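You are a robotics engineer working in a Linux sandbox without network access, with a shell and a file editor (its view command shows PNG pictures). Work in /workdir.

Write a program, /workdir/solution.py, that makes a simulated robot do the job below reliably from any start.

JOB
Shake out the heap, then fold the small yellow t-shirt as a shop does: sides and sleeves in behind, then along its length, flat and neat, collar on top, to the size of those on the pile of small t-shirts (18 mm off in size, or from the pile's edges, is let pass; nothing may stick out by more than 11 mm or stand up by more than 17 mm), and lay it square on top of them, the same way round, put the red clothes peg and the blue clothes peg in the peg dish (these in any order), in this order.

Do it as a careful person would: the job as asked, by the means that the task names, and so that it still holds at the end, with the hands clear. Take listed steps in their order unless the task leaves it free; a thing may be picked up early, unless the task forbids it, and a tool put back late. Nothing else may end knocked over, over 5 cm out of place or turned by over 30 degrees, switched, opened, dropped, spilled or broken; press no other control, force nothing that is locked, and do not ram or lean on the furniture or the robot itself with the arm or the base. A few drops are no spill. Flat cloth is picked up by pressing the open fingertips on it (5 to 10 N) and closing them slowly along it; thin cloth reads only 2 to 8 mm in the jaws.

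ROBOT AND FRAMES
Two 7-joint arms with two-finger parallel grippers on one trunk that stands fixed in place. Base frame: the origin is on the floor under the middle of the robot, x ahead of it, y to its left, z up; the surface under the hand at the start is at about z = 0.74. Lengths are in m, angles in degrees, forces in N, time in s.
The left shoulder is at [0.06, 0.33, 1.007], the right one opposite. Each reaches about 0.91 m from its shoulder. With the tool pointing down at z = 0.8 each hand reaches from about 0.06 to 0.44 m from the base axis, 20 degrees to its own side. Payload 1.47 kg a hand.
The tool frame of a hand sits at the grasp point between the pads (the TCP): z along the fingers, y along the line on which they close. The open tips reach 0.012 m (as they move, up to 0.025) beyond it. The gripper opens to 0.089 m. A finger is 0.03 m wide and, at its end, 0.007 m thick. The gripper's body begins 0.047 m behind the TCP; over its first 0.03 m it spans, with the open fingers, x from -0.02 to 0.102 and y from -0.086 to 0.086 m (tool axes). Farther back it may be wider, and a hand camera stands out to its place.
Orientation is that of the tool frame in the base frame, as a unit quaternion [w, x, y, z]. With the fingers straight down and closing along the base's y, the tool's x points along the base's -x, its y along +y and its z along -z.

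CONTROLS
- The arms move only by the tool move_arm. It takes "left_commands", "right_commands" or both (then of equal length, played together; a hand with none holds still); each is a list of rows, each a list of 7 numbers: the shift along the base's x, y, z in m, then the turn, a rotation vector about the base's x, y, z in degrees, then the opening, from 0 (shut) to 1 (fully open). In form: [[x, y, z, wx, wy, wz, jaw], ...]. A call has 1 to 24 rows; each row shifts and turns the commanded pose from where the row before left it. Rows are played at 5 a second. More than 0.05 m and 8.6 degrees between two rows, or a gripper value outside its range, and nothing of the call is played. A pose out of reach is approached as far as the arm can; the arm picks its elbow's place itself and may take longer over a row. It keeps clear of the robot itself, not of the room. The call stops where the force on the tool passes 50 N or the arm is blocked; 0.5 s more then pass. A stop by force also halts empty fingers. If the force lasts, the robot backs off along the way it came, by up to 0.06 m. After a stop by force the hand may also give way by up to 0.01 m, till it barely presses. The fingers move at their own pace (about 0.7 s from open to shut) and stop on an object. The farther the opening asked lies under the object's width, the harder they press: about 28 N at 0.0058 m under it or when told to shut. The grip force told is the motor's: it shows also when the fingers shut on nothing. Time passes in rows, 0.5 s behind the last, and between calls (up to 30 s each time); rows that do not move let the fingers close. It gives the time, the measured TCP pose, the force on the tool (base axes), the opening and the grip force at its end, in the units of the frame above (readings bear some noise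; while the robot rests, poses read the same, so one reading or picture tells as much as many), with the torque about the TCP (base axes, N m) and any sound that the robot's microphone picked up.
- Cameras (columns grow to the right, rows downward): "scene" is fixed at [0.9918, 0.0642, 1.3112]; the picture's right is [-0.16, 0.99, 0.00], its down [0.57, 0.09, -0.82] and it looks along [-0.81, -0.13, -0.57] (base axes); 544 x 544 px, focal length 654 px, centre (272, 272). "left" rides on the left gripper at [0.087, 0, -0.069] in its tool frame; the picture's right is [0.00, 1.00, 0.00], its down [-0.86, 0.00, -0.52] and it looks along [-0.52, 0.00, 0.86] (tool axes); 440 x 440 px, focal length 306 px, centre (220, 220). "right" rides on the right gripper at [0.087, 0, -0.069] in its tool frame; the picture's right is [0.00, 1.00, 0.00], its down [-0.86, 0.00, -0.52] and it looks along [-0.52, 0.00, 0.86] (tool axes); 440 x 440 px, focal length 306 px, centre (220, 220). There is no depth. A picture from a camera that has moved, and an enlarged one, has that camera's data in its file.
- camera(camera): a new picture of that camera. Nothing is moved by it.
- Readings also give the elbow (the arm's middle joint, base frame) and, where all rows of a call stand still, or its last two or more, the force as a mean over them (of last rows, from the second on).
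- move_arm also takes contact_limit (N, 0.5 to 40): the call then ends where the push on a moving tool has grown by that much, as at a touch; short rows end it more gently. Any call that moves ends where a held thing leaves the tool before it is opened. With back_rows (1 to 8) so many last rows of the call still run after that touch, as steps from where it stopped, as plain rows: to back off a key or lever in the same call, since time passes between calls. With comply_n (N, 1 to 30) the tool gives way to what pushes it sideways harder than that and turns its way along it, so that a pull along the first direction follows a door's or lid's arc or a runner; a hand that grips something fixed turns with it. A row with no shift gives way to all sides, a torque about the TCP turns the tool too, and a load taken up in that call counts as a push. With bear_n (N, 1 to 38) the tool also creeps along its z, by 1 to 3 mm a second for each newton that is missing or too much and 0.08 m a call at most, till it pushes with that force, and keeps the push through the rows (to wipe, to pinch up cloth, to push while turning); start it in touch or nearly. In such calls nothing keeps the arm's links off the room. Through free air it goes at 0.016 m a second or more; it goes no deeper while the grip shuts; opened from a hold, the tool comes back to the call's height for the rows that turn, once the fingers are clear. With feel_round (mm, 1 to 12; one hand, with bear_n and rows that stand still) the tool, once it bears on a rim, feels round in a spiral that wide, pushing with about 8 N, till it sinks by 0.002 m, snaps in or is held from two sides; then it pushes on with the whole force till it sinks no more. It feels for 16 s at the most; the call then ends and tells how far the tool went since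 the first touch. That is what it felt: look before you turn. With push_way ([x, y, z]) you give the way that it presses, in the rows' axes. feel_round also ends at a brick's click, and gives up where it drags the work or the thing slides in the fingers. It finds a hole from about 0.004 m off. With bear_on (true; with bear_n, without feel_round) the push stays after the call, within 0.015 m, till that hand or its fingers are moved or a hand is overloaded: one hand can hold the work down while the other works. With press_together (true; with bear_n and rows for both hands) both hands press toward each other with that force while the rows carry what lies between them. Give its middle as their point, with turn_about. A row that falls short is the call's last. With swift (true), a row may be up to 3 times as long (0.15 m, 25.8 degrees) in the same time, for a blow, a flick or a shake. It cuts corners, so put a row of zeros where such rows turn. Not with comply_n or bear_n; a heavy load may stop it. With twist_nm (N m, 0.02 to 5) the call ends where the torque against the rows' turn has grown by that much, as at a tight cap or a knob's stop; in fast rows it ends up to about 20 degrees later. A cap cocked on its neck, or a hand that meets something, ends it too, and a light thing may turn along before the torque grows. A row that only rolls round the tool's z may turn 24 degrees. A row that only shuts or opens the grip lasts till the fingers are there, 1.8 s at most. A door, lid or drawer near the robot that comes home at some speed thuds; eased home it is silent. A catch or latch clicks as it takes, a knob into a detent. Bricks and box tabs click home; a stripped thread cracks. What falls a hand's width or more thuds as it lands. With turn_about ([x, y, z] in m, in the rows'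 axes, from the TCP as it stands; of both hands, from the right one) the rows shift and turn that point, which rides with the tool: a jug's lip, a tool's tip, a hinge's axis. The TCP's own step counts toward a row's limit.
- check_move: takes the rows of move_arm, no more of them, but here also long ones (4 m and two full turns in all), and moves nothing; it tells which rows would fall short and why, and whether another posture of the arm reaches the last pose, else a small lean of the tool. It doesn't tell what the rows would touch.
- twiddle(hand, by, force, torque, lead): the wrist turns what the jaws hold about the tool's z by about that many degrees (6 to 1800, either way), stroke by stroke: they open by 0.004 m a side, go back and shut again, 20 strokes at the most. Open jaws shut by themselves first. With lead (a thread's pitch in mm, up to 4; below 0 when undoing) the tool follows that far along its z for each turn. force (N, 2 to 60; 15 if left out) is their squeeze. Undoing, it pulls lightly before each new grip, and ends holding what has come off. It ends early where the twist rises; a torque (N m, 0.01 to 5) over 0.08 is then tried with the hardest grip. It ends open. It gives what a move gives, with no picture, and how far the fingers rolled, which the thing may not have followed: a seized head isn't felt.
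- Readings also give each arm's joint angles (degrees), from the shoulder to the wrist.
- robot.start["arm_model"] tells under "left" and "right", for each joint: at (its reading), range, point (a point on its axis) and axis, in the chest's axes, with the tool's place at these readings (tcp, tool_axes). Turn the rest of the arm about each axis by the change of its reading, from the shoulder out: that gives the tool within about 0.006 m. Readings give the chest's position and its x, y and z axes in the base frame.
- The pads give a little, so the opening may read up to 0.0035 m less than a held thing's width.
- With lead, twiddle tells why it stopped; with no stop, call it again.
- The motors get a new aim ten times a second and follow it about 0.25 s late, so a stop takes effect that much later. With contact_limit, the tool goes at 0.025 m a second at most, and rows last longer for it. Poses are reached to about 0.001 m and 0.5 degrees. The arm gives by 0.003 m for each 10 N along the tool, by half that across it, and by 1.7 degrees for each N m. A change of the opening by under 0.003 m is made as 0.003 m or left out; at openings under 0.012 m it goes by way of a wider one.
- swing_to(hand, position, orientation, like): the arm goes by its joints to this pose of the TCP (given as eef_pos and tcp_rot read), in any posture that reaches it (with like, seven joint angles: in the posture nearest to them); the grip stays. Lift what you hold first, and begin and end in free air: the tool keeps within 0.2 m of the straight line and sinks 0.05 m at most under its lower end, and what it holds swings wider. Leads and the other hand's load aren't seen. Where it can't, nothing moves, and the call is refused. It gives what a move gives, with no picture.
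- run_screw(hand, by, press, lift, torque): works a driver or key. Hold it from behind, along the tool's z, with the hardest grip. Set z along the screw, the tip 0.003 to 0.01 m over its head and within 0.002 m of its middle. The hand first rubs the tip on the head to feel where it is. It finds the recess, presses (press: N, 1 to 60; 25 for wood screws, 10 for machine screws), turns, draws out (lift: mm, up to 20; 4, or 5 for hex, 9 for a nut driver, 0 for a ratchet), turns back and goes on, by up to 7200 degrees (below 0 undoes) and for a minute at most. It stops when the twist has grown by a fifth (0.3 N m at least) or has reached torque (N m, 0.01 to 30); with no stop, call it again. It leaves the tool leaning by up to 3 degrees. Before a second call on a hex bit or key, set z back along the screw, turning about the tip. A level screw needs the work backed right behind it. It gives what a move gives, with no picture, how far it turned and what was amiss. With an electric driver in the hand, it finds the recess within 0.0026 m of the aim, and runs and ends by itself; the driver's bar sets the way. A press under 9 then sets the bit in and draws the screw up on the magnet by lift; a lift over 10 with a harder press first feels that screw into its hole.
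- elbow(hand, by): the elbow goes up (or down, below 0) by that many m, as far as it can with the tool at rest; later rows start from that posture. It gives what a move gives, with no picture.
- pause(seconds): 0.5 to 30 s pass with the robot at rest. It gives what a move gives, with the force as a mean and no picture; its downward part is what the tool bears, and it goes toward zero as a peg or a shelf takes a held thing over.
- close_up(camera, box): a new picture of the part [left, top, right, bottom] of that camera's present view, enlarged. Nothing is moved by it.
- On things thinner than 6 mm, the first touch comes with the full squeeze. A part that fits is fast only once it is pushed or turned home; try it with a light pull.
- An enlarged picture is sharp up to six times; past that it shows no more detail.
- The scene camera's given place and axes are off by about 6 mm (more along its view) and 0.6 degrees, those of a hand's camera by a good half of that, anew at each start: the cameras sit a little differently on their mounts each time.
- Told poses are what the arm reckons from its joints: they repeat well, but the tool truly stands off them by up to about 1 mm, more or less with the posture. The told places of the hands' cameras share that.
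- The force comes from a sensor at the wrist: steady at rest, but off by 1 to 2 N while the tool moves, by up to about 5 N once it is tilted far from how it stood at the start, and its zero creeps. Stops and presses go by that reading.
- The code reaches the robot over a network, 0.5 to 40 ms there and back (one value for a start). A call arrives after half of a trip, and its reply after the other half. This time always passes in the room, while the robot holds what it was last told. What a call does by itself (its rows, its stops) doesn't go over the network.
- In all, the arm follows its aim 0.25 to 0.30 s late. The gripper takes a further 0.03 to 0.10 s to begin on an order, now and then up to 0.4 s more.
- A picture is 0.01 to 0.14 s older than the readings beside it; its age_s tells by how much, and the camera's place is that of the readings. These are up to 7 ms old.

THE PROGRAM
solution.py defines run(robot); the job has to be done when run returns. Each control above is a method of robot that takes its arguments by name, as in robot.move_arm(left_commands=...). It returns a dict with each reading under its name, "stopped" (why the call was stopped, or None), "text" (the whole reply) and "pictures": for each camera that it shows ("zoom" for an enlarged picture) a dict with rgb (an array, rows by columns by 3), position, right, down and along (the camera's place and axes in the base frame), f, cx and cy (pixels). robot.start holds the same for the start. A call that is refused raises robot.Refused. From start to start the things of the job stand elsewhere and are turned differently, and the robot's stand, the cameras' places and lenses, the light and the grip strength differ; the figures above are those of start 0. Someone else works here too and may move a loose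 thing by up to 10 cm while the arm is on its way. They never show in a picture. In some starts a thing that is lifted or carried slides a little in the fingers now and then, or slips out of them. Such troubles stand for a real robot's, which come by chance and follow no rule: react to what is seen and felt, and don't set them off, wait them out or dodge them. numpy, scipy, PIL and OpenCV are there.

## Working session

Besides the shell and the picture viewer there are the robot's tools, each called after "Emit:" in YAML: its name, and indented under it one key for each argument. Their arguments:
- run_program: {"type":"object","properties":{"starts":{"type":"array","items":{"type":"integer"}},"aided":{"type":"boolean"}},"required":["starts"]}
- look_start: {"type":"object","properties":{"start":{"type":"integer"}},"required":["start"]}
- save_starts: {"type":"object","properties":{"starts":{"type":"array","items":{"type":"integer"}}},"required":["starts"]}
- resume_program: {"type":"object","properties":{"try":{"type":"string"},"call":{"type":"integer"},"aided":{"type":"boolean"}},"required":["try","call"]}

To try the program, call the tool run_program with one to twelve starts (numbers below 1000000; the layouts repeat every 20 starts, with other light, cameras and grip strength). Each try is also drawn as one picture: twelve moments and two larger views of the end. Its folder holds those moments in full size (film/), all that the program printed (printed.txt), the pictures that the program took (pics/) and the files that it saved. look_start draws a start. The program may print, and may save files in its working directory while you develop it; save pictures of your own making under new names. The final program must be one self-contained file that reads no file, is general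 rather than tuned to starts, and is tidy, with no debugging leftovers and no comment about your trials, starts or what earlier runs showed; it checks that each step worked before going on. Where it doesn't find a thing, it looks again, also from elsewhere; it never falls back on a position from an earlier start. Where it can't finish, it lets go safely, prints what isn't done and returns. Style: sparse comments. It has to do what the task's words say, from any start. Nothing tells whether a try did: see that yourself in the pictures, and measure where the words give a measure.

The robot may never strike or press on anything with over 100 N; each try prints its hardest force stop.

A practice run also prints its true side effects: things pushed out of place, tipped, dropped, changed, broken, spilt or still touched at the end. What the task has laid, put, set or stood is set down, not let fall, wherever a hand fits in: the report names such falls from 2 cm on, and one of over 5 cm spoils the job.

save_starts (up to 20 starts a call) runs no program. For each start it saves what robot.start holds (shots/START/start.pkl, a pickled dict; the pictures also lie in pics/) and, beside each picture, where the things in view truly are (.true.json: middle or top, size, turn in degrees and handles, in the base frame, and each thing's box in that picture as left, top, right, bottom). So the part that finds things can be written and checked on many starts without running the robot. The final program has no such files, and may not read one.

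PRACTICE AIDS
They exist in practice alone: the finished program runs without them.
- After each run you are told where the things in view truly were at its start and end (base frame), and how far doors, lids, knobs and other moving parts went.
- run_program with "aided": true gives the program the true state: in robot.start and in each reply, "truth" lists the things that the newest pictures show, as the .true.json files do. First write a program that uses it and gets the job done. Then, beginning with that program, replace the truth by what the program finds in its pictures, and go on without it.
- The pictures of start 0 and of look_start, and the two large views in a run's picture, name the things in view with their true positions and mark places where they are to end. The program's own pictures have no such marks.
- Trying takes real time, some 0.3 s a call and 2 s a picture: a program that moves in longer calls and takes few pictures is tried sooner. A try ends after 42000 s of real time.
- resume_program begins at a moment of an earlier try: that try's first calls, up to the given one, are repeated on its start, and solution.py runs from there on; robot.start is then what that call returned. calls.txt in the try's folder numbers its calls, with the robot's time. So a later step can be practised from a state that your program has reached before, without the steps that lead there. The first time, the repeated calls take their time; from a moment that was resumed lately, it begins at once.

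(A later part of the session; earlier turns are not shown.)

```bash
cd /workdir; cat w/head.py w/consts.py; cat w/job.py
```

```text
from itertools import product

import cv2
import numpy as np
from numpy.linalg import norm
from scipy.spatial.transform import Rotation as Rot
from scipy.stats import theilslopes

TABLE = 0.74
HANDS = ('left', 'right')
SHOULDER = {'left': np.array([0.06, 0.33, 1.007]), 'right': np.array([0.06, -0.33, 1.007])}
POSTURE = {'left': [30, 10, 0, 80, 0, 100, 0], 'right': [10, 10, 0, 80, 0, 100, 0]}
FULL = 0.089
NIB = 0.024
UP = np.array([0., 0., 1.])


def unit(v):
    return np.asarray(v, float) / (norm(v) + 1e-12)


def way(degrees):
    return np.array([np.cos(np.radians(degrees)), np.sin(np.radians(degrees))])


def angle(v):
    return np.degrees(np.arctan2(v[1], v[0]))


def wrap(a, period=360):
    return (a + period / 2) % period - period / 2


def leftof(v):
    return np.array([-v[1], v[0]])


def at(xy, height):
    return np.array([xy[0], xy[1], TABLE + height])


def tilt(toward, lean):
    e = way(toward)
    return Rot.from_rotvec(np.radians(lean) * np.array([e[1], -e[0], 0]))


def facing(heading, lean=0.):
    """Fingers down, camera toward heading, fingertips leaning that way."""
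    return tilt(heading, lean) * Rot.from_euler('z', heading, degrees=True) * Rot.from_euler('x', 180, degrees=True)


def fingertips(xy, height, rot, width):
    """Where the nib has to be for the open fingers to reach down to that height."""
    rise = np.abs(rot.inv().apply(UP)[:2]) @ (0.014, width / 2 + 0.007)
    return at(xy, height + rise) + shortening(width) * rot.apply(UP)


def shortening(width):
    return NIB + 0.030 - np.sqrt(0.055 ** 2 - (width / 2 - 0.0089) ** 2)


def azimuth(hand, p):
    return angle(np.asarray(p)[:2] - SHOULDER[hand][:2])


def stretch(hand, nib, rot):
    """Distance from shoulder to wrist that a fingertip pose asks for."""
    z = rot.apply(UP)
    flange = np.asarray(nib) - (0.247 + NIB) * z - SHOULDER[hand]
    return norm(flange - 0.076 * unit(flange - (flange @ z) * z))


def reaching(hand, nib, rot, limit=0.618):
    """The orientation rot, leant away from the shoulder or toward it as far as the reach needs."""
    leans = range(0, 88, 3) if stretch(hand, nib, rot) > 0.215 else range(0, -34, -3)
    tries = [tilt(azimuth(hand, nib), lean) * rot for lean in leans]
    return min(tries, key=lambda r: beyond(0.215 - stretch(hand, nib, r), stretch(hand, nib, r) - limit))


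def stance(hand, xy, heading, least=0):
    """The heading and lean nearest to those asked for that reach a place on the table."""
    own = azimuth(hand, xy)
    for share in np.linspace(0, 1, 11):
        h = heading + (own - heading) * share
        for lean in range(least, max(least, int(16 + 32 * share)) + 1, 2):
            if stretch(hand, at(xy, 0.03), facing(h, lean)) < 0.625:
                return h, lean
    return own, 48


def natural(hand, xy, heading):
    """The heading or its opposite, whichever is easier on the wrist."""
    return azimuth(hand, xy) + wrap(heading - azimuth(hand, xy), 180)


def span(hand, xy):
    return norm(np.asarray(xy)[:2] - SHOULDER[hand][:2])


def heading_of(rot):
    return angle(rot.apply([0, 1, 0])) + 90


def abreast(u, roll=0.):
    """Orientations for two hands side by side that close along u, their tips leaning that way by roll."""
    return {hand: tilt(angle(u), roll) * facing(angle(u) - 90, lean) for hand, lean in zip(HANDS, (4, -3))}


def axes(u):
    return np.array([u, leftof(u)])


def pusher(xy, normal, lean, roll):
    """The pose in which the fingers touch the pile's edge at xy: tips first if lean is above 0, and shut if rolled."""
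    cos, sin = way(abs(lean))
    height = 0.003 + 0.015 * sin + 0.0001 * abs(roll)
    back = 0.015 * cos if lean > 0 else (0.015 + (0.035 - height) * sin) / cos
    rot = facing(normal + 180 * (lean <= 0), abs(lean)) * Rot.from_euler('x', roll, degrees=True)
    return at(xy - back * way(normal), height) + (0 if roll else 0.012) * rot.apply(UP), rot, 0. if roll else 1.


def corners(middle, u, length, width):
    return np.array([middle + a * length / 2 * u + b * width / 2 * leftof(u) for a, b in ((1, 1), (1, -1), (-1, -1), (-1, 1))])


def around(xy, r):
    return [xy] + [xy + r * way(a) for a in (0, 90, -90, 180)]


def cheapest(cost, *ranges):
    return min(product(*ranges), key=lambda choice: cost(*choice))


def beyond(*excesses):
    return sum(max(0, e) for e in excesses)




PILE = 0.041
PRESS = 5
PEG_LEAN = 15
STEPS = 9
HOLD = 0.077
HEM_BITE = 0.032
LINE = way(-42)
WAIST = np.linspace(0.05, 0.22, 12)
SIDE = np.linspace(0.03, 0.4, 20)
OUTLINE = (0, 0.175), (0.14, 0.175), (0.27, 0.205), (0.36, 0.22), (0.43, 0.18)
ARC = (0, 0.03, 0), (0.23, 0.012, 0.3), (0.6, 0.012, 0.35), (0.9, 0.016, 0.15), (1, 0.016, 0)
HEM_ARC = (0, 0.035), (0.23, 0.152), (0.6, 0.178), (0.82, 0.118), (0.92, 0.072), (1, 0.022)
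RETREAT = (0.001, 0.0015), (0.003, 0.0035), (0.011, 0.0065), (0.031, 0.027), (0.031, 0.07)
ASKEW = {'left': 0.1, 'right': 0.15}
SLACK = {'left': {1: 0.004, -1: 0.02}, 'right': {1: 0.03, -1: 0.04}}
HULL = np.array([(x, side * y, z) for x, y, z in ((0.016, 0.028, 0), (-0.016, 0.028, 0), (0, 0.048, -0.04), (0.02, 0.072, -0.071),
                                                  (-0.02, 0.072, -0.071), (0.102, 0.025, -0.075), (-0.035, 0, -0.1)) for side in (1, -1)])
DODGES = sorted(product(np.arange(0, 0.15, 0.007), (0, 25, -25, 55, -55), (0, 26)), key=lambda d: d[0] + 0.0003 * (abs(d[1]) + d[2]))
BACKWARD = sorted(product((0, -7, -14), (0, 15, -15, 28, -28)), key=lambda t: abs(t[1]) - 2 * t[0])


class Job:
    def __init__(self, robot):
        self.robot, self.arms = robot, Arms(robot)
        self.steps = self.gaze = 0
        self.rest = {'left': (np.array([0.6, 0.27, 1.06]), facing(0), 1.),
                     'right': (np.array([0.45, -0.28, 1.24]), facing(0, 33), 1.)}
        self.things = {height: np.zeros(GN, 'u1') for height in (0.012, 0.03, 0.1)}
        self.pile_home = self.load = None

    # Looking

    def look(self, height=0.005, hand='right'):
        return View(self.robot.camera(camera=hand)['pictures'][hand], height)

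    def cloth(self, hand):
        """The places on the table at which a hand's camera sees yellow cloth."""
        return GRID[opened(self.look(hand=hand).yellow, 0.004) > 0]

    def peek(self, xy, height, distance):
        """A view from straight above a place."""
        rot = facing(self.gaze, 31.3)
        nib = at(xy - 0.05 * distance * way(self.gaze), height + distance) - rot.apply([0.087, 0, -0.069 - NIB])
        self.arms.travel({'right': (nib, reaching('right', nib, rot), 1.)})
        self.arms.untwist('right')
        return self.look(height)

    def find(self, name, pick, places, height, distance=0.4):
        """Looks from place to place until a thing lies in the middle of the view."""
        for xy in places:
            for _ in range(3):
                self.view = self.peek(np.asarray(xy, float), height, distance)
                thing = pick(self.view)
                if thing is None:
                    break
                if norm(thing.centre - xy) < 0.12 * distance:
                    return thing
                xy = thing.centre
        raise Unfinished(f'{name} was not found')

    def park(self, hands=HANDS):
        self.arms.travel({h: self.rest[h] for h in hands})
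        for hand in hands:
            joints = self.arms.now[hand + '_joint angles']
            if not self.arms.there(hand, self.rest[hand][0], 0.03) or np.abs(np.subtract(joints, POSTURE[hand])).max() > 80:
                self.arms.swing(hand, *self.rest[hand][:2])

    def let_go(self):
        """Sets down what the hands hold and draws them back."""
        arms = self.arms
        for hand in HANDS:
            if arms.jaw[hand] < 0.2 and arms.holding([hand]):
                arms.move({hand: [(at(arms.nib(hand), 0.01),)]}, 0.02, contact_limit=5)
            arms.release([hand])
        arms.travel(self.rest)

    def home(self):
        """Takes both hands back and looks at the shirt."""
        self.park()
        self.view = self.look()
        self.note(self.view)
        self.shirt = self.view.shirt() or self.find('the yellow t-shirt', View.shirt, around(self.base + [0.2, 0], 0.2), 0.005, 0.55)
        self.arms.room = self.chart()

    def note(self, view):
        """Adds the dish and the pegs to the things that are kept clear of."""
        for colour, height, least, most in (('teal', 0.03, 0.002, 0.02), ('blue', 0.012, 0.0003, 0.003), ('red', 0.012, 0.0003, 0.003)):
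            for thing in view.things(colour, least, most):
                if thing.centre[0] > self.edge and thing.centre[1] > self.pile[1] + 0.2:
                    self.things[height] |= thing.mask

    def chart(self, *places):
        """The room that is left by the things, by the pile and by further places for the pile."""
        piles = [filled(corners(*pose, *self.size)) for pose in ((self.pile, self.pile_axis), *places)]
        return Room({**self.things, PILE: np.max(piles, 0)})

    def find_pile(self, places):
        if self.load:
            middle, u, *_ = self.packet(places[0], angle(self.pile_axis) + self.load[1], PILE)
            self.pile_axis = way(angle(u) - self.load[1])
            self.pile = middle - self.load[0] @ axes(self.pile_axis)
        else:
            top = self.find('the pile', lambda v: next(iter(v.things('green', 0.01)), None), places, PILE - 0.004)
            self.pile, self.pile_axis, *size = top.frame(0)
            if not self.pile_home:
                self.size = np.add(size, (0.025, 0.016))
        self.arms.room = self.chart()
        say('pile', self.pile, angle(self.pile_axis), self.size)

    def packet(self, near, guess, base=0.):
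        """Middle, axis (from fold to collar), length and width of the folded shirt."""
        self.shirt = self.find('the folded t-shirt', View.shirt, around(near, 0.2), base + 0.012)
        middle, u, _, width = self.shirt.frame(guess)
        along = (self.shirt.edge - middle)[np.abs((self.shirt.edge - middle) @ leftof(u)) < 0.075] @ u
        back, front = np.median(along[along < 0]), np.percentile(along[along > 0], 95)
        say('packet', middle + (front + back) / 2 * u, angle(u), front - back, width)
        return middle + (front + back) / 2 * u, u, front - back, width

    def survey(self):
        for hand in HANDS:
            self.arms.swing(hand, *self.rest[hand][:2])
        heap = self.find('the yellow t-shirt', View.shirt, around(np.array([0.5, -0.27]), 0.22), 0.005, 0.56)
        views = [self.view] + [self.peek(np.array([x, heap.centre[1] + y]), 0.005, 0.52) for x, y in ((0.61, 0.15), (0.69, 0.24))]
        self.edge = views[0].table_edge(heap.centre)
        self.find_pile([b.centre for b in views[0].things('green', 0.004)[:1]] + around(heap.centre - [0, 0.35], 0.2))
        for mask in tall_things(views[1:]):
            self.things[0.1] |= mask
        for view in views[:2]:
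            self.note(view)
        self.arms.room = self.chart()
        self.base, self.bearing = self.site()
        self.rest['left'][0][:] = 0.56, self.base[1] + 0.44, 1.02
        self.rest['right'][0][:2] = self.base + [0.05, -0.03]
        say('survey', heap.centre, self.edge, self.base, angle(self.bearing))
        self.home()

    # Choosing places

    def site(self):
        """Where the shirt is to lie flat: the middle of its hem, and its axis."""
        def pose(y, turn):
            return np.array([max(0.385, self.edge + 0.032 + 0.175 * abs(way(turn)[1])), y]), way(turn)

        def cost(y, turn):
            origin, u = pose(y, turn)
            spot = lambda along, out, height=0.: at(origin + along * u + out * leftof(u), height)
            crowded = beyond(*(0.035 - self.arms.room.gap(spot(along, side * out)) for along, out in OUTLINE for side in (1, -1)),
                             0.01 - self.arms.room.gap([spot(along, 0.27, 0.07) for along in (0.33, 0.39)]))
            strained = beyond(span('left', spot(0, -0.16)) - 0.82, spot(0, 0.175)[1] + 0.06,
                              norm(spot(0.43, 0.16, 0.41) - SHOULDER['left']) - 0.895)
            return crowded + strained + 0.1 * abs(y + 0.24) + 0.0005 * abs(turn)
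        return pose(*cheapest(cost, np.arange(-0.36, -0.15, 0.01), range(-15, 16, 3)))

    def stand(self, hand, xy, heading, least=0):
        """The pinch nearest to that asked for at which the hand fits between the other things."""
        frame = axes(self.pile_axis)
        inner = self.pile + np.clip(frame @ (xy - self.pile), 0.04 - self.size / 2, self.size / 2 - 0.04) @ frame
        if norm(inner - xy) < 0.07 and norm(self.shirt.points - inner, axis=1).min() < RES:
            return at(inner, PILE), facing(*stance(hand, inner, heading, least))
        for shift, turn, lean in DODGES:
            nib = at(np.maximum(xy + shift * unit(self.shirt.centre - xy), [self.edge + 0.02, -2]), 0)
            rot = facing(*stance(hand, nib, heading + turn, max(least, lean)))
            if self.arms.room.hand_gap(nib, rot) > 0.007:
                say('  stand', hand, xy, shift, turn, lean)
                return nib, rot

    def strain(self, middle, u):
        """By how much a pile at that place is out of reach of two hands that lay the shirt on it."""
        left = middle + HOLD * leftof(u)
        return beyond(span('left', left + 0.11 * u) - 0.84, span('left', left - 0.14 * u) - 0.865,
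                      0.28 - span('right', middle - HOLD * leftof(u) - 0.14 * u))

    def berth(self):
        """Places and axes for the pile and, beside it, for the folded shirt, where both hands reach them."""
        def pile_cost(x, y, turn):
            shift, spin = [x, y] - self.pile, turn - angle(self.pile_axis)
            return norm(shift) + 0.6 * abs(shift @ way(turn - spin / 2)) + 0.002 * abs(spin) + 0.02 * beyond(abs(spin) - 170 * norm(shift)) \
                + 20 * self.strain(np.array([x, y]), way(turn)) + 2 * beyond(y + 0.46)

        def shirt_cost(x, y, turn):
            middle, u = np.array([x, y]), way(turn)
            hands = {h: at(middle - 0.11 * u + side * HOLD * leftof(u), 0.015) for h, side in zip(HANDS, (1, -1))}
            outline = corners(middle, u, *self.size)
            outline = np.vstack([outline + share * (np.roll(outline, 1, 0) - outline) for share in (0, 0.25, 0.5, 0.75)])
            return 0.05 * norm(middle - self.shirt.centre) + 0.0003 * abs(turn - pile_turn) + beyond(
                0.03 - room.gap(np.c_[outline, np.full(16, TABLE)]), span('left', middle + 0.066 * way(32)) - 0.775,
                0.43 - span('right', hands['right']), *(0.012 - room.hand_gap(hands[h], rot) for h, rot in abreast(u, 12).items()))
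        *pile, pile_turn = cheapest(pile_cost, self.edge + np.arange(0.115, 0.35, 0.015), np.arange(-0.6, -0.35, 0.01), range(0, 31, 5))
        room = self.chart((np.array(pile), way(pile_turn)))
        *shirt, shirt_turn = cheapest(shirt_cost, np.arange(max(0.52, self.edge + 0.16), 0.7, 0.015), np.arange(-0.28, -0.1, 0.01), (0, 10, 20, 30))
        say('berth', np.array(pile), pile_turn, np.array(shirt), shirt_turn, shirt_cost(*shirt, shirt_turn))
< truncated lines 331-601 >
...lf.fold_side(-1) and self.fold_length():
                return self.packet(self.shirt.centre, angle(self.axis))

    # Stacking

    def slide(self, middle, goal, turn, base=0.):
        """Presses the open fingertips of both hands on the folded shirt, and moves and turns it where it lies."""
        arms = self.arms

        def stop(hand, share, z):
            v = way(76 + turn * (share - 0.5)) * (1 if hand == 'left' else -1)
            nib = at(middle + share * (goal - middle) + 0.066 * v, base + z)
            return nib, reaching(hand, nib + 0.02 * UP, facing(angle(v)), 0.628)

        if not arms.travel({h: (*stop(h, 0, 0.07), 1.) for h in HANDS}):
            return
        arms.move({h: [stop(h, 0, z) for z in (0.04, 0.02, 0.008, 0.002)] for h in HANDS})
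        low = {h: arms.nib(h)[2] - TABLE - base - np.clip((PRESS - arms.force(h)[2]) * 0.0012, -0.003, 0.005) for h in HANDS}
        arms.move({h: [stop(h, share, low[h]) for share in (0, 0, *np.linspace(0.1, 1, 10))] for h in HANDS}, bear_n=PRESS)
        arms.move({h: [(arms.nib(h) + z * UP,) for z in (0.02, 0.065)] for h in HANDS})

    def turn_round(self, packet, goal, wanted):
        """Turns the folded shirt clockwise until its axis points the wanted way, and brings it to a place."""
        for attempt in range(4):
            middle, u = packet[:2]
            turn = (wanted - angle(u) - 40) % 360 - 320
            if abs(turn) < 10 + 2 * attempt and norm(goal - middle) < 0.02:
                break
            steps = max(1, np.ceil(-turn / 88))
            place_next = np.array([goal[0], middle[1] + (goal[1] - middle[1]) / steps])
            self.slide(middle, place_next, turn / steps)
            self.park(['left'])
            packet = self.packet(place_next, angle(u) + turn / steps)
        return packet

    def plan_push(self, goal, wanted):
        """The push on an edge of the pile that takes it nearest to a place and axis: its lean and its stops."""
        shift, turn = goal - self.pile, wrap(wanted - angle(self.pile_axis))
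        shares, plans = np.linspace(0, 1, 5), []
        for quarter, skew in product(range(4), range(-24, 25, 6)):
            normal, depth, spin = angle(self.pile_axis) + 90 * quarter, self.size[quarter % 2] / 2, turn
            for _ in range(2):
                far = max(0.003, shift @ way(normal + skew + spin / 2))
                spin = np.clip(turn, -4 - 200 * far, 4 + 200 * far)
            middles = self.pile + far * (shares * way(normal + skew + spin * shares / 2)).T
            aside = -depth * np.tan(np.radians(skew)) - 0.0064 * np.radians(spin) / max(far, 0.05)
            stops = [(m - depth * way(a) + aside * leftof(way(a)), a) for m, a in zip(middles, normal + spin * shares)]
            options = [(16, 0)] * bool(abs(wrap(normal - azimuth('right', stops[0][0]))) < 110) + BACKWARD
            tilts = next((t for t in options if all(0.16 < stretch('right', *pusher(*s, *t)[:2]) < 0.614 for s in stops[::4])), None)
            if tilts:
                cost = norm(goal - middles[-1]) + 0.0015 * abs(turn - spin) + 0.0001 * abs(skew) + 0.0004 * beyond(abs(tilts[1]), -tilts[0])
                plans.append((cost, tilts, stops, middles[-1], spin))
        return min(plans, key=lambda plan: plan[0])[1:]

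    def push_pile(self, goal, wanted):
        arms = self.arms
        tilts, stops, expected, spin = self.plan_push(goal, wanted)
        say('push', tilts, stops[0], 'to', expected, angle(self.pile_axis) + spin)
        for clear in (0.02, 0.045):
            (start, rot, jaw), (end, _, _) = (pusher(xy - clear * way(a), a, *tilts) for xy, a in stops[::4])
            if not arms.travel({'right': (start + 0.1 * UP, rot, jaw)}):
                break
            arms.move({'right': [(start + 0.045 * UP, rot)]})
            if arms.move({'right': [(start, rot)]}, 0.02, contact_limit=6):
                self.pile_home = self.pile_home or (self.pile, angle(self.pile_axis))
                arms.move({'right': [pusher(*stop, *tilts) for stop in stops] + [(end + 0.003 * UP,), (end + 0.1 * UP,)]}, 0.025)
                self.pile, self.pile_axis = expected, way(angle(self.pile_axis) + spin)
                break
        self.find_pile(around(self.pile, 0.2))

    def restore_pile(self):
        """Pushes the pile back to where it stood."""
        if not self.pile_home:
            return
        goal, wanted = self.pile_home
        self.park(['left'])
        self.find_pile(around(self.pile, 0.2))
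        for attempt in range(6):
            off = norm(goal - self.pile)
            if max(off, 0.002 * abs(wanted - angle(self.pile_axis))) < 0.007 + 0.003 * attempt:
                break
            self.push_pile(goal + (off > 0.07) * np.array([-0.006, 0.025]), wanted)
        if norm(goal - self.pile) > 0.04:
            raise Unfinished('the pile is not back in its place')
        self.pile_home = None

    def lift(self, edges, u, bite, drop, least):
        """Lifts the folded shirt by its open end; puts that back if a layer stays behind or a hand holds too few."""
        arms = self.arms

        def paths(*stops):
            return {h: [at(xy + (bite + far) * u, z) for far, z in stops] for h, xy in edges.items()}

        if not arms.gather(edges, u, bite, 0.02, 15, 14):
            return False
        if arms.carry(paths((0.04, 0.05)), 0.04) and min(arms.now[h + '_width'] for h in HANDS) > least:
            along, across = axes(u) @ (np.vstack([self.cloth(h) for h in HANDS]) - np.mean(list(edges.values()), 0)).T
            behind = np.sum((along < bite - 0.005) & (np.abs(across) < 0.11)) * RES ** 2
            say('  behind', behind)
            if behind < 0.0006 and arms.carry(paths((0.08, 0.16), (0.14, PILE + drop + 0.025)), 0.04):
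                return True
        self.lay_over(paths((0.015, 0.035), (0, 0.016)), 0.03, -1.3 * u)
        return False

    def lay_on_pile(self, spots, drop):
        """Lays the hanging shirt on the pile, fold first and front up; spots: where it is held, from its middle."""
        arms, ahead = self.arms, self.pile_axis
        arms.grip.update(abreast(ahead))
        ends = {h: self.pile + spot @ axes(ahead) for h, spot in spots.items()}
        starts = {h: at(xy - (drop + 0.012) * ahead, PILE + drop + 0.025) for h, xy in ends.items()}
        arc = (drop - 0.004, drop - 0.005), (0.6 * drop, 0.7 * drop), (0.2 * drop, 0.33 * drop), (0.012, 0.035), (0, 0.016)
        if arms.carry({h: [p + share * (arms.nib(h) - p) for share in (0.12, 0.03, 0)] for h, p in starts.items()}, 0.045) and \
                arms.carry({h: [at(xy - back * ahead, PILE + z) for back, z in arc] for h, xy in ends.items()}, 0.035):
            arms.release(HANDS, 1.3 * ahead)
            return True
        for hand in arms.holding(HANDS):
            self.park([h for h in HANDS if h != hand])
            self.trail(hand)
        return False

    def pat(self):
        """Presses the shirt on the pile flat with the open fingertips."""
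        stops = []
        for spot in product((-0.085, -0.03, 0.025), (0.024, -0.024)):
            xy = self.pile + spot @ axes(self.pile_axis)
            rot = reaching('right', at(xy, PILE), facing(angle(self.pile_axis)))
            stops += [(fingertips(xy, PILE + z, rot, FULL), rot, 1.) for z in (0.06, 0.022, 0.012, 0.007, 0.03, 0.06)]
        if self.arms.travel({'right': stops[0]}):
            self.arms.move({'right': stops[1:]})

    def misfit(self):
        """Looks at the shirt on the pile; tells how far its edges lie beyond the pile's: near, right, far and left."""
        self.park(['left'])
        middle, u, *size = self.packet(self.pile, angle(self.pile_axis), PILE)
        self.load = axes(self.pile_axis) @ (middle - self.pile), wrap(angle(u) - angle(self.pile_axis))
        spots = (self.shirt.edge - self.pile) @ axes(self.pile_axis).T
        edges = np.r_[-np.percentile(spots, 3, 0), np.percentile(spots, 97, 0)] - np.tile(self.size / 2, 2)
        say('RESULT', edges, self.load, np.array(size))
        return edges

    def stack(self, packet):
        """Brings the pile within reach of both hands and lays the shirt on it; gives the worst edge's error."""
        self.find_pile(around(self.pile, 0.2))
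        berth, beside = self.berth()
        packet = self.turn_round(packet, *beside)
        for attempt in range(6):
            if self.strain(self.pile, self.pile_axis) < 0.008 + 0.005 * attempt and self.pile[0] > self.edge + 0.08:
                break
            self.push_pile(*berth)
        for bite, least in ((0.05, 0.003), (0.057, 0.003), (0.062, 0)):
            middle, u, length, _ = packet = self.packet(packet[0], angle(packet[1]))
            edges, drop = self.end_of(middle, -u), length - bite - 0.012
            if edges and length < 0.29 and self.lift(edges, -u, bite, drop, least):
                break
            self.park(['left'])
        else:
            return np.inf
        if not self.lay_on_pile({h: axes(u) @ (xy - middle) * [1, -1] - [bite - 0.008, 0] for h, xy in edges.items()}, drop):
            return np.inf
        edges = self.misfit()
        for attempt in range(3):
            off, turn = (edges[2:] - edges[:2]) / 2 @ axes(self.pile_axis), self.load[1]
            if norm(off) < 0.006 + 0.002 * attempt and abs(turn) < 3 + attempt or norm(off) > 0.06:
                break
            self.slide(self.pile + off, self.pile, -turn, PILE)
            edges = self.misfit()
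        return np.abs(edges).max() if self.view.printed(self.shirt, 0.02) else np.inf

    def do_shirt(self):
        state = 'heap'
        for tries_left in (2, 1, 0):
            self.flatten(state)
            packet, worst = self.fold(), np.inf
            if packet and np.abs(packet[2:] - self.size).max() < (0.022 if tries_left else 0.06):
                worst = self.stack(packet)
            if worst < 0.02 or not tries_left:
                break
            for miss in range(5):
                self.home()
                state = self.shake_out(self.shirt.tip(way(60 + 30 * miss)), 0.02)
                if state:
                    self.load = None
                    break
            self.restore_pile()
            self.home()
            state = state or 'heap'
        if worst >= 0.02:
            raise Unfinished('the t-shirt does not lie neatly folded on the pile')

    # Pegs

    def peg_grip(self, view, colour, xy, heading):
        """The place and opening at which the fingers fit beside a peg."""
        others = [b.mask for kind in ('red', 'blue', 'teal') if kind != colour for b in view.things(kind, 0.0003, 0.02)]
        room, u = Room({0.03: np.max(others + [np.zeros(GN, 'u1')], 0)}), way(heading)

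        def cost(along, across, width):
            tips = corners(xy + along * u + across * leftof(u), u, 0.03, width + 0.016)
            tips = np.vstack([tips, (tips + tips[::-1]) / 2])
            return 3 * beyond(0.006 - room.gap([at(p, 0) for p in tips])) + 0.4 * abs(along) + abs(across) - width / 2
        along, across, width = cheapest(cost, (0, 0.008, -0.008), np.linspace(-0.006, 0.006, 7), (0.045, 0.039, 0.033))
        return xy + along * u + across * leftof(u), width, along

    def put_peg(self, colour, side):
        arms = self.arms
        beside = np.array([self.edge + 0.2, self.base[1] + 0.33])

        def pick(kind, least, most):
            return lambda view: min((b for b in view.things(kind, least, most) if b.centre[1] > self.base[1] - 0.1
                                     and b.centre[0] > self.edge), key=lambda b: norm(b.centre - beside), default=None)

        find_peg, find_dish = pick(colour, 0.0004, 0.003), pick('teal', 0.005, 0.02)
        middle, lying = beside + [0.04, 0], beside - [0.1, 0]
        for attempt in range(7):
            middle, u, length, width = self.find('the peg dish', find_dish, [middle] + around(beside, 0.2), 0.027, 0.3).frame(0)
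            u = u if length > width else way(natural('right', middle, angle(u) + 90))
            peg = find_peg(View(self.view.pic, 0.012))
            if peg and np.abs([u, leftof(u)] @ (peg.centre - middle)).max() < 0.035:
                return
            if attempt == 6:
                raise Unfinished(f'the {colour} peg is not in the dish')
            peg = self.find(f'the {colour} peg', find_peg, [peg.centre if peg else lying] + around(beside, 0.2), 0.008, 0.24)
            lying, heading = peg.centre, natural('right', peg.centre, angle(peg.long_axis()))
            rot = facing(heading, PEG_LEAN)
            xy, opening, along = self.peg_grip(self.view, colour, lying, heading)
            if not arms.travel({'right': (at(xy, 0.06), rot, opening / FULL)}):
                continue
            close = find_peg(self.look(0.008))
            if close is None or norm(close.centre - lying) > 0.015:
                continue
            xy = xy + (close.centre - lying) / 2
            say('peg', colour, lying, close.centre, xy, heading, opening, 'dish', middle, angle(u))
            arms.move({'right': [(at(xy, 0.03), rot)]})
            arms.move({'right': [(at(xy, 0.001), rot)]}, 0.01, contact_limit=4)
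            low = arms.nib('right')[2] - TABLE
            if low < 0.009:
                arms.play({'right': [[0, 0, 0.0015, 0, 0, 0, 0.33], [0, 0, 0, 0, 0, 0, 0.1], [0, 0, 0, 0, 0, 0, 0.1]]})
            arms.move({'right': [(at(xy, 0.043), rot)]}, 0.025)
            grip = arms.now['right_width']
            if low > 0.009 or not 0.0095 < grip < 0.026:
                arms.move({'right': [(at(xy, low + 0.008), rot), (at(xy, low + 0.008), rot, 0.4), (at(xy, 0.07), rot)]})
                continue
            goal, turned = middle + side * 0.012 * leftof(u) + along * u, facing(*stance('right', middle, angle(u), PEG_LEAN))
            if arms.move({'right': [(at(goal, 0.043), turned)]}, 0.035) and arms.there('right', at(goal, 0.043)):
                arms.move({'right': [(at(goal, low + 0.001), turned)]}, 0.01, contact_limit=3)
                if arms.nib('right')[2] - TABLE > low + 0.019:
                    arms.move({'right': [(at(goal, 0.043), turned), (at(xy, 0.043), rot), (at(xy, low + 0.003), rot)]}, 0.03)
            arms.play({'right': [[0, 0, z, 0, 0, 0, (grip + 0.008) / FULL] for z in (0, 0, 0.004, 0.015, 0.03)]})

    def do_pegs(self):
        self.rest['left'], self.gaze = (np.array([0.68, 0.27, 1.22]), facing(0, 45), 1.), 45
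        self.park(['left'])
        self.put_peg('red', -1)
        self.put_peg('blue', 1)


def run(robot):
    job = Job(robot)
    undone = []
    for step in (job.survey, job.do_shirt, job.restore_pile, job.do_pegs, job.park):
        try:
            step()
        except (Unfinished, robot.Refused) as trouble:
            undone.append(str(trouble))
            job.let_go()
            if step == job.survey:
                break
    print('Not done: ' + '; '.join(undone) if undone else 'Done.')
```

```bash
cd /workdir; sed -n 160,450p w/job.py
```

```text
        def shirt_cost(x, y, turn):
            middle, u = np.array([x, y]), way(turn)
            hands = {h: at(middle - 0.11 * u + side * HOLD * leftof(u), 0.015) for h, side in zip(HANDS, (1, -1))}
            outline = corners(middle, u, *self.size)
            outline = np.vstack([outline + share * (np.roll(outline, 1, 0) - outline) for share in (0, 0.25, 0.5, 0.75)])
            return 0.05 * norm(middle - self.shirt.centre) + 0.0003 * abs(turn - pile_turn) + beyond(
                0.03 - room.gap(np.c_[outline, np.full(16, TABLE)]), span('left', middle + 0.066 * way(32)) - 0.775,
                0.43 - span('right', hands['right']), *(0.012 - room.hand_gap(hands[h], rot) for h, rot in abreast(u, 12).items()))
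        *pile, pile_turn = cheapest(pile_cost, self.edge + np.arange(0.115, 0.35, 0.015), np.arange(-0.6, -0.35, 0.01), range(0, 31, 5))
        room = self.chart((np.array(pile), way(pile_turn)))
        *shirt, shirt_turn = cheapest(shirt_cost, np.arange(max(0.52, self.edge + 0.16), 0.7, 0.015), np.arange(-0.28, -0.1, 0.01), (0, 10, 20, 30))
        say('berth', np.array(pile), pile_turn, np.array(shirt), shirt_turn, shirt_cost(*shirt, shirt_turn))
        return (np.array(pile), pile_turn), (np.array(shirt), shirt_turn + 180)

    # Shaking out

    def trail(self, hand):
        """Lays the hanging shirt down in a line that ends near the robot, to the left."""
        end, length = self.base + [0.04, 0.17], 0.55 if hand == 'right' else 0.25
        self.arms.grip[hand] = facing(-20)
        if self.arms.carry({hand: [at(end + length * LINE, 0.6)]}, 0.08):
            self.arms.carry({hand: [at(end + (length - 0.05) * LINE, 0.54), at(end + 0.03 * LINE, 0.05), at(end, 0.012)]}, 0.06)
        self.arms.release([hand])

    def shake_out(self, corner, bite):
        arms = self.arms
        xy, out = self.shirt.inside(corner, bite)
        hand = 'right' if stretch('right', at(xy, 0.03), facing(azimuth('right', xy), 44)) < 0.625 else 'left'
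        if not arms.pinch({hand: self.stand(hand, xy, natural(hand, xy, angle(out)))}, 0.045):
            return None
        held = arms.carry({hand: [at(arms.nib(hand), 0.2)]}, 0.1)
        arms.grip[hand] = facing(0)
        if held and arms.carry({hand: [at(self.base + [0.18, -0.06 if hand == 'right' else 0.08], 0.62)]}, 0.1) \
                and arms.shake([hand], 0.09):
            self.trail(hand)
            return 'line'
        arms.release([hand])
        return 'heap'

    def landing(self, middle, across, gap):
        """The place nearest to middle at which both hands come down clear of other things."""
        def cost(*shift):
            total = norm(shift)
            for hand, side in zip(HANDS, (-1, 1)):
                nib = at(middle + shift + side * across * gap / 2, 0.012)
                total += 8 * beyond(0.015 - self.arms.room.hand_gap(nib, reaching(hand, nib, self.arms.grip[hand])), span(hand, nib) - 0.84)
            return total
        return middle if cost(0, 0) == 0 else middle + cheapest(cost, np.linspace(-0.06, 0.06, 5), np.arange(-0.14, 0.05, 0.02))

    def spread(self, tips, bite, middle, across, drag, hang, travel):
        """Holds the shirt taut by two corners, shakes it and lays it down, the hands ending at middle."""
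        arms = self.arms
        spots = [self.shirt.inside(tip, bite)[0] for tip in tips]
        grips = {h: self.stand(h, xy, natural(h, xy, angle(spots[1] - spots[0]))) for h, xy in zip(HANDS, spots)}
        if not all(grip and span(h, grip[0]) < 0.86 for h, grip in grips.items()):
            return 'heap'
        line = grips['right'][0] - grips['left'][0]
        if norm(line) < 0.22:
            return 'heap'
        if not arms.pinch(grips):
            return None
        for h in HANDS:
            arms.grip[h] = facing(np.clip(wrap(heading_of(arms.grip[h]) + angle(across) - angle(line)), -130, 110))
        gap = min(norm(line) - 0.03, 0.41)

        def both(stops, step=0.048):
            return arms.carry({h: [at(xy + side * across * gap / 2, z) for xy, z in stops]
                               for h, side in zip(HANDS, (-1, 1))}, step)

        room = next((t for t in np.arange(travel, 0.2, -0.01)
                     if norm(at(middle - t * drag - across * gap / 2, hang) - SHOULDER['left']) < 0.895), 0.2)
        fling = drag[0] < 0 and room < travel - 0.015
        high = [(middle - (room - (0.2 if fling else 0.13 * (drag[0] < 0))) * drag, hang + 0.07)]
        held, pull = both(high, 0.08), 0
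        for _ in range(7):
            pull = (arms.force('left') - arms.force('right'))[:2] @ across / 2
            if not held or pull > 0.9:
                break
            gap += 0.016
            held = both(high)
        gap -= max(0, pull - 1) * 0.004
        end = self.landing(middle, across, gap) if drag[0] > 0 else middle
        begin = end - room * drag
        say('gap', gap, pull, 'travel', room, fling, end - middle)
        down = [(end - 0.04 * drag, 0.04), (end, 0.012)]
        held = held and arms.shake(HANDS, 0.06)
        if held and fling:
            # Where the arms are too short, the shirt is swung forward and set down at the end of its swing.
            swing = [(0.137, 0.07), (0.078, 0.07), (0.02, 0.07), (0.012, 0.04), (0.025, -0.015)]
            held = both([(begin + back * drag, hang + z) for back, z in swing] + down, 0.07)
        elif held:
            held = both([(begin, hang + 0.02)]) and both([(begin + 0.01 * drag, hang)] + down, 0.055)
        if held:
            arms.release(HANDS)
            return 'spread'
        keeper = arms.holding(HANDS)[:1]
        self.park([h for h in HANDS if h not in keeper])
        for hand in keeper:
            self.trail(hand)
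        return 'line' if keeper else 'heap'

    def align(self, side, stations, expected):
        """Moves the shirt's axis so that one flank lies at the expected distance from it."""
        seen = self.shirt.flank(self.origin, self.axis, side, stations)
        if (seen < 0).sum() < len(seen) / 2:
            slope, shift = theilslopes(side * (seen - expected)[seen > 0], stations[seen > 0], method='joint')[:2]
            self.origin = self.origin + shift * leftof(self.axis)
            self.axis = unit(self.axis + slope * leftof(self.axis))

    def extent(self):
        """Moves the origin to the hem and tells how far the collar lies from it."""
        along, across = (self.shirt.edge - self.origin) @ self.axis, (self.shirt.edge - self.origin) @ leftof(self.axis)
        near = along[(np.abs(across) < 0.08) & (along < along.mean())]
        hem = np.median(near) if len(near) else along.min()
        self.origin = self.origin + hem * self.axis
        return along.max() - hem

    def lies_flat(self, hem):
        """Sets the shirt's axis from its hem and tells whether it lies open and flat."""
        shirt = self.shirt
        self.origin, self.axis = np.mean(hem, 0), leftof(unit(hem[1] - hem[0]))
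        for _ in range(2):
            sides = [shirt.flank(self.origin, self.axis, side, WAIST) for side in (1, -1)]
            self.half = np.median(np.mean(sides, 0))
            self.align(1, WAIST, np.mean(sides, 0))
        length = self.extent()
        points = shirt.points - self.origin
        collar = points[points @ self.axis > length - 0.03].mean(0)
        askew = collar @ leftof(self.axis)
        sleeves = min(shirt.flank(self.origin, self.axis, side, np.linspace(0.3, 0.38, 5)).max() for side in (1, -1))
        self.axis = unit(self.axis + 0.6 * askew / length * leftof(self.axis))
        say('flat', self.origin, angle(self.axis), 'area', shirt.area, 'len', length, 'half', self.half, 'askew', askew, 'sleeves', sleeves)
        return shirt.area > 0.153 and length > 0.44 and abs(askew) < 0.03 and sleeves > self.half + 0.008

    def flatten(self, state):
        """Works the shirt open until it lies flat, back up, with the hem toward the robot."""
        misses = lays = lines = 0
        slant = way(-84)
        by_sleeves = np.maximum([0.68, self.base[1]], [self.edge + 0.365, self.pile[1] + 0.375]), slant, leftof(slant), 0.33, 0.4
        while True:
            shirt, bite = self.shirt, 0.011 + 0.008 * misses
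            hem = None if state in ('heap', 'line') else shirt.hem()
            flat = hem and self.lies_flat(hem)
            face_up = hem and self.view.printed(shirt, 0.06) and (flat or state == 'laid')
            say('STATE', state, 'hem', hem, 'flat', flat, 'face_up', face_up, 'area', shirt.area)
            if flat and not face_up and norm(self.origin - self.base) < 0.05 and self.axis @ self.bearing > 0.97:
                return
            self.steps += 1
            if self.steps > STEPS:
                raise Unfinished('the t-shirt would not lie flat')
            if face_up:
                done = self.shake_out(shirt.tip(way(-70)), bite)
            elif state == 'laid' and not flat and lays < 2:
                done = self.spread([shirt.tip(way(82)), shirt.tip(way(-82))], bite, *by_sleeves)
                done = 'again' if done == 'spread' else done
            elif hem and lays < 2 + bool(flat):
                u = self.bearing
                done = self.spread(hem, bite + 0.006, self.base + 0.012 * u, -leftof(u), -u, 0.41, 0.43)
                done = 'laid' if done == 'spread' else done
            elif state == 'line':
                done = self.spread([shirt.tip(-LINE), shirt.tip(LINE)], bite, *by_sleeves)
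            elif state == 'spread' and np.ptp(shirt.edge @ leftof(slant)) > 0.21:
                done = self.spread([shirt.tip(-slant), shirt.tip(way(-133))], bite, *by_sleeves)
                done = 'again' if done == 'spread' else done
            elif state == 'heap':
                done = self.shake_out(shirt.flap() if shirt.area < 0.045 else shirt.tip(way(100)), bite + 0.012)
            else:
                done = self.shake_out(shirt.tip(way(-76 if lines % 3 == 2 else 104)), bite)
                lines += done is not None
            misses = (misses + 1) % 4 if done is None else 0
            lays = 0 if done in ('heap', 'line') else lays + (done == 'laid')
            state = done or state
            self.home()

    # Folding

    def crease(self, along):
        """How far from the shirt's axis a side is folded; the hem half is narrower, to hide behind the front."""
        return self.size[1] / 2 - 0.006 + 0.008 * along / 0.42

    def excess(self, side):
        out = self.shirt.flank(self.origin, self.axis, side, SIDE) - self.crease(SIDE)
        return out[SIDE < 0.13].max(), out[SIDE > 0.27].max()

    def lay_over(self, paths, step, away):
        arms = self.arms
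        if not arms.carry(paths, step):
            for hand in arms.holding(paths):
                arms.carry({hand: paths[hand][-2:]}, step)
        arms.release(paths, away)

    def fold_side(self, side):
        """Folds one side in: the left hand takes the hem's corner and the right hand the sleeve."""
        for attempt in range(4):
            hem_out, sleeve_out = self.excess(side)
            say('side', side, self.origin, angle(self.axis), 'excess', hem_out, sleeve_out)
            hem_open, sleeve_open = hem_out > 0.03, sleeve_out > (0.052 if side > 0 else 0.03)
            if not (hem_open or sleeve_open) or attempt == 3:
                return not (hem_open or sleeve_open)
            origin, u, v = self.origin, self.axis, side * leftof(self.axis)
            rim = self.shirt.edge
            along = (rim - origin) @ u
            grips = {}
            if hem_open:
                xy = rim[np.argmax(np.where(along < 0.08, rim @ (v - 0.7 * u), -9))] - 0.011 * v + 0.015 * u
                grips['left'] = self.stand('left', xy, angle(u) - (12 if side > 0 else 50), 44)
            if sleeve_open:
                xy = rim[np.argmax(np.where(along > 0.27, rim @ (v + 0.25 * u), -9))] - 0.014 * v - 0.008 * u
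                grips['right'] = self.stand('right', xy, angle(u) + 12 * (side > 0))
            # The first fold also draws the shirt over, so that the left hand gets to its other side.
            need = np.clip(1.1 * (span('left', origin - 0.16 * v) - 0.8), 0, 0.045) * (side > 0 and len(grips) == 2)
            if self.arms.pinch(grips, lift=0.015):
                paths = {}
                for hand, (nib, rot) in grips.items():
                    along, out = (nib[:2] - origin) @ u, (nib[:2] - origin) @ v
                    pull = next((p for p in np.linspace(need, 0, 6) if self.arms.room.hand_gap(nib + [*p * v, 0.03], rot) > 0.004), 0)
                    start, end = out + pull - 0.004, pull + 2 * self.crease(along) - out + SLACK[hand][side]
                    say('  fold', hand, along, out, pull, end)
                    paths[hand] = [at(origin + along * u + (start + (end - start) * share) * v,
                                      z + rise * (start - end) + (nib[2] - TABLE) * (share < 0.3)) for share, z, rise in ARC]
                self.lay_over(paths, 0.035, -v)
            self.home()
            self.align(-side, *((WAIST, self.half) if side > 0 else (SIDE, self.crease(SIDE))))
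            self.extent()

    def end_of(self, middle, u):
        """For each hand a place on an end of the folded shirt; u leads from that end into the cloth."""
        places = {}
        for hand, side in zip(HANDS, (1, -1)):
            back = np.median(self.shirt.flank(middle, leftof(u), 1, side * np.linspace(HOLD - 0.012, HOLD + 0.012, 5)))
            if back < 0.05:
                return None
            places[hand] = middle + side * HOLD * leftof(u) - back * u
        return places

    def hem_over(self, hem, length):
        """Draws the held hem back until the collar is within reach, and lays it on the shoulders."""
        arms, u, short = self.arms, self.axis, HEM_BITE + 0.026
        skew = {h: (xy - self.origin) @ u for h, xy in hem.items()}
        back = next((b for b in np.arange(0.02, 0.19, 0.005) if span('left', hem['left'] + (length - b + 0.02 - short) * u) < 0.8
                     or hem['right'][0] + HEM_BITE - b < 0.25), 0.19)
        collar, aside = length - back + 0.008, 0

        def paths(stops):
            return {h: [at(xy + [(1 - share) * (HEM_BITE - back) + share * (collar - short - 2 * skew[h]), share * aside] @ axes(u), z)
                        for share, z in stops] for h, xy in hem.items()}

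        def shoulders(points, end):
            along, across = axes(u) @ (points - self.origin).T
            return np.percentile(np.r_[0, across[np.abs(end - 0.052 - along) < 0.018]], [1, 99])

        if arms.carry(paths(HEM_ARC[:1]), 0.035) and arms.carry(paths(HEM_ARC[1:4]), 0.04):
            cloth = self.cloth('right')
            along, across = axes(u) @ (cloth - self.origin).T
            seen = along[np.abs(across + HOLD) < 0.035].max(initial=0)
            say('  back', back, 'collar', collar, 'seen', seen, 'skew', np.array(list(skew.values())), shoulders(cloth, seen), shoulders(self.shirt.points, length))
            if abs(seen - collar) < 0.05:
                collar = seen
                aside = np.clip(shoulders(cloth, seen)[0] + np.ptp(shoulders(self.shirt.points, length)) / 2, -0.04, 0.04)
        self.lay_over(paths(HEM_ARC[4:]), 0.03, 1.3 * u)

    def fold_length(self):
        for attempt in range(5):
            sides = [self.shirt.flank(self.origin, self.axis, side, SIDE) for side in (1, -1)]
            self.align(1, SIDE, np.mean(sides, 0))
            length, u = self.extent(), self.axis
            say('strip', self.origin, angle(u), length, np.sum(sides, 0))
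            hem = self.end_of(self.origin + 0.1 * u, u)
            if length < 0.33 or attempt == 4 or not hem:
                return length < 0.33
            overhang = self.edge + 0.016 - min(xy[0] for xy in hem.values())
            if overhang > 0:
                middle = self.origin + 0.2 * u
                self.slide(middle, middle + (overhang + 0.018) * u, 0)
            elif self.arms.gather(hem, u, HEM_BITE, 0.009, 7, 10):
                self.hem_over(hem, length)
            self.home()

    def fold(self):
        """Folds the flat shirt; gives the result's middle, axis, length and width."""
        if self.fold_side(1):
            self.align(1, SIDE, self.crease(SIDE))
            if self.fold_side(-1) and self.fold_length():
                return self.packet(self.shirt.centre, angle(self.axis))

    # Stacking

    def slide(self, middle, goal, turn, base=0.):
        """Presses the open fingertips of both hands on the folded shirt, and moves and turns it where it lies."""
        arms = self.arms
```

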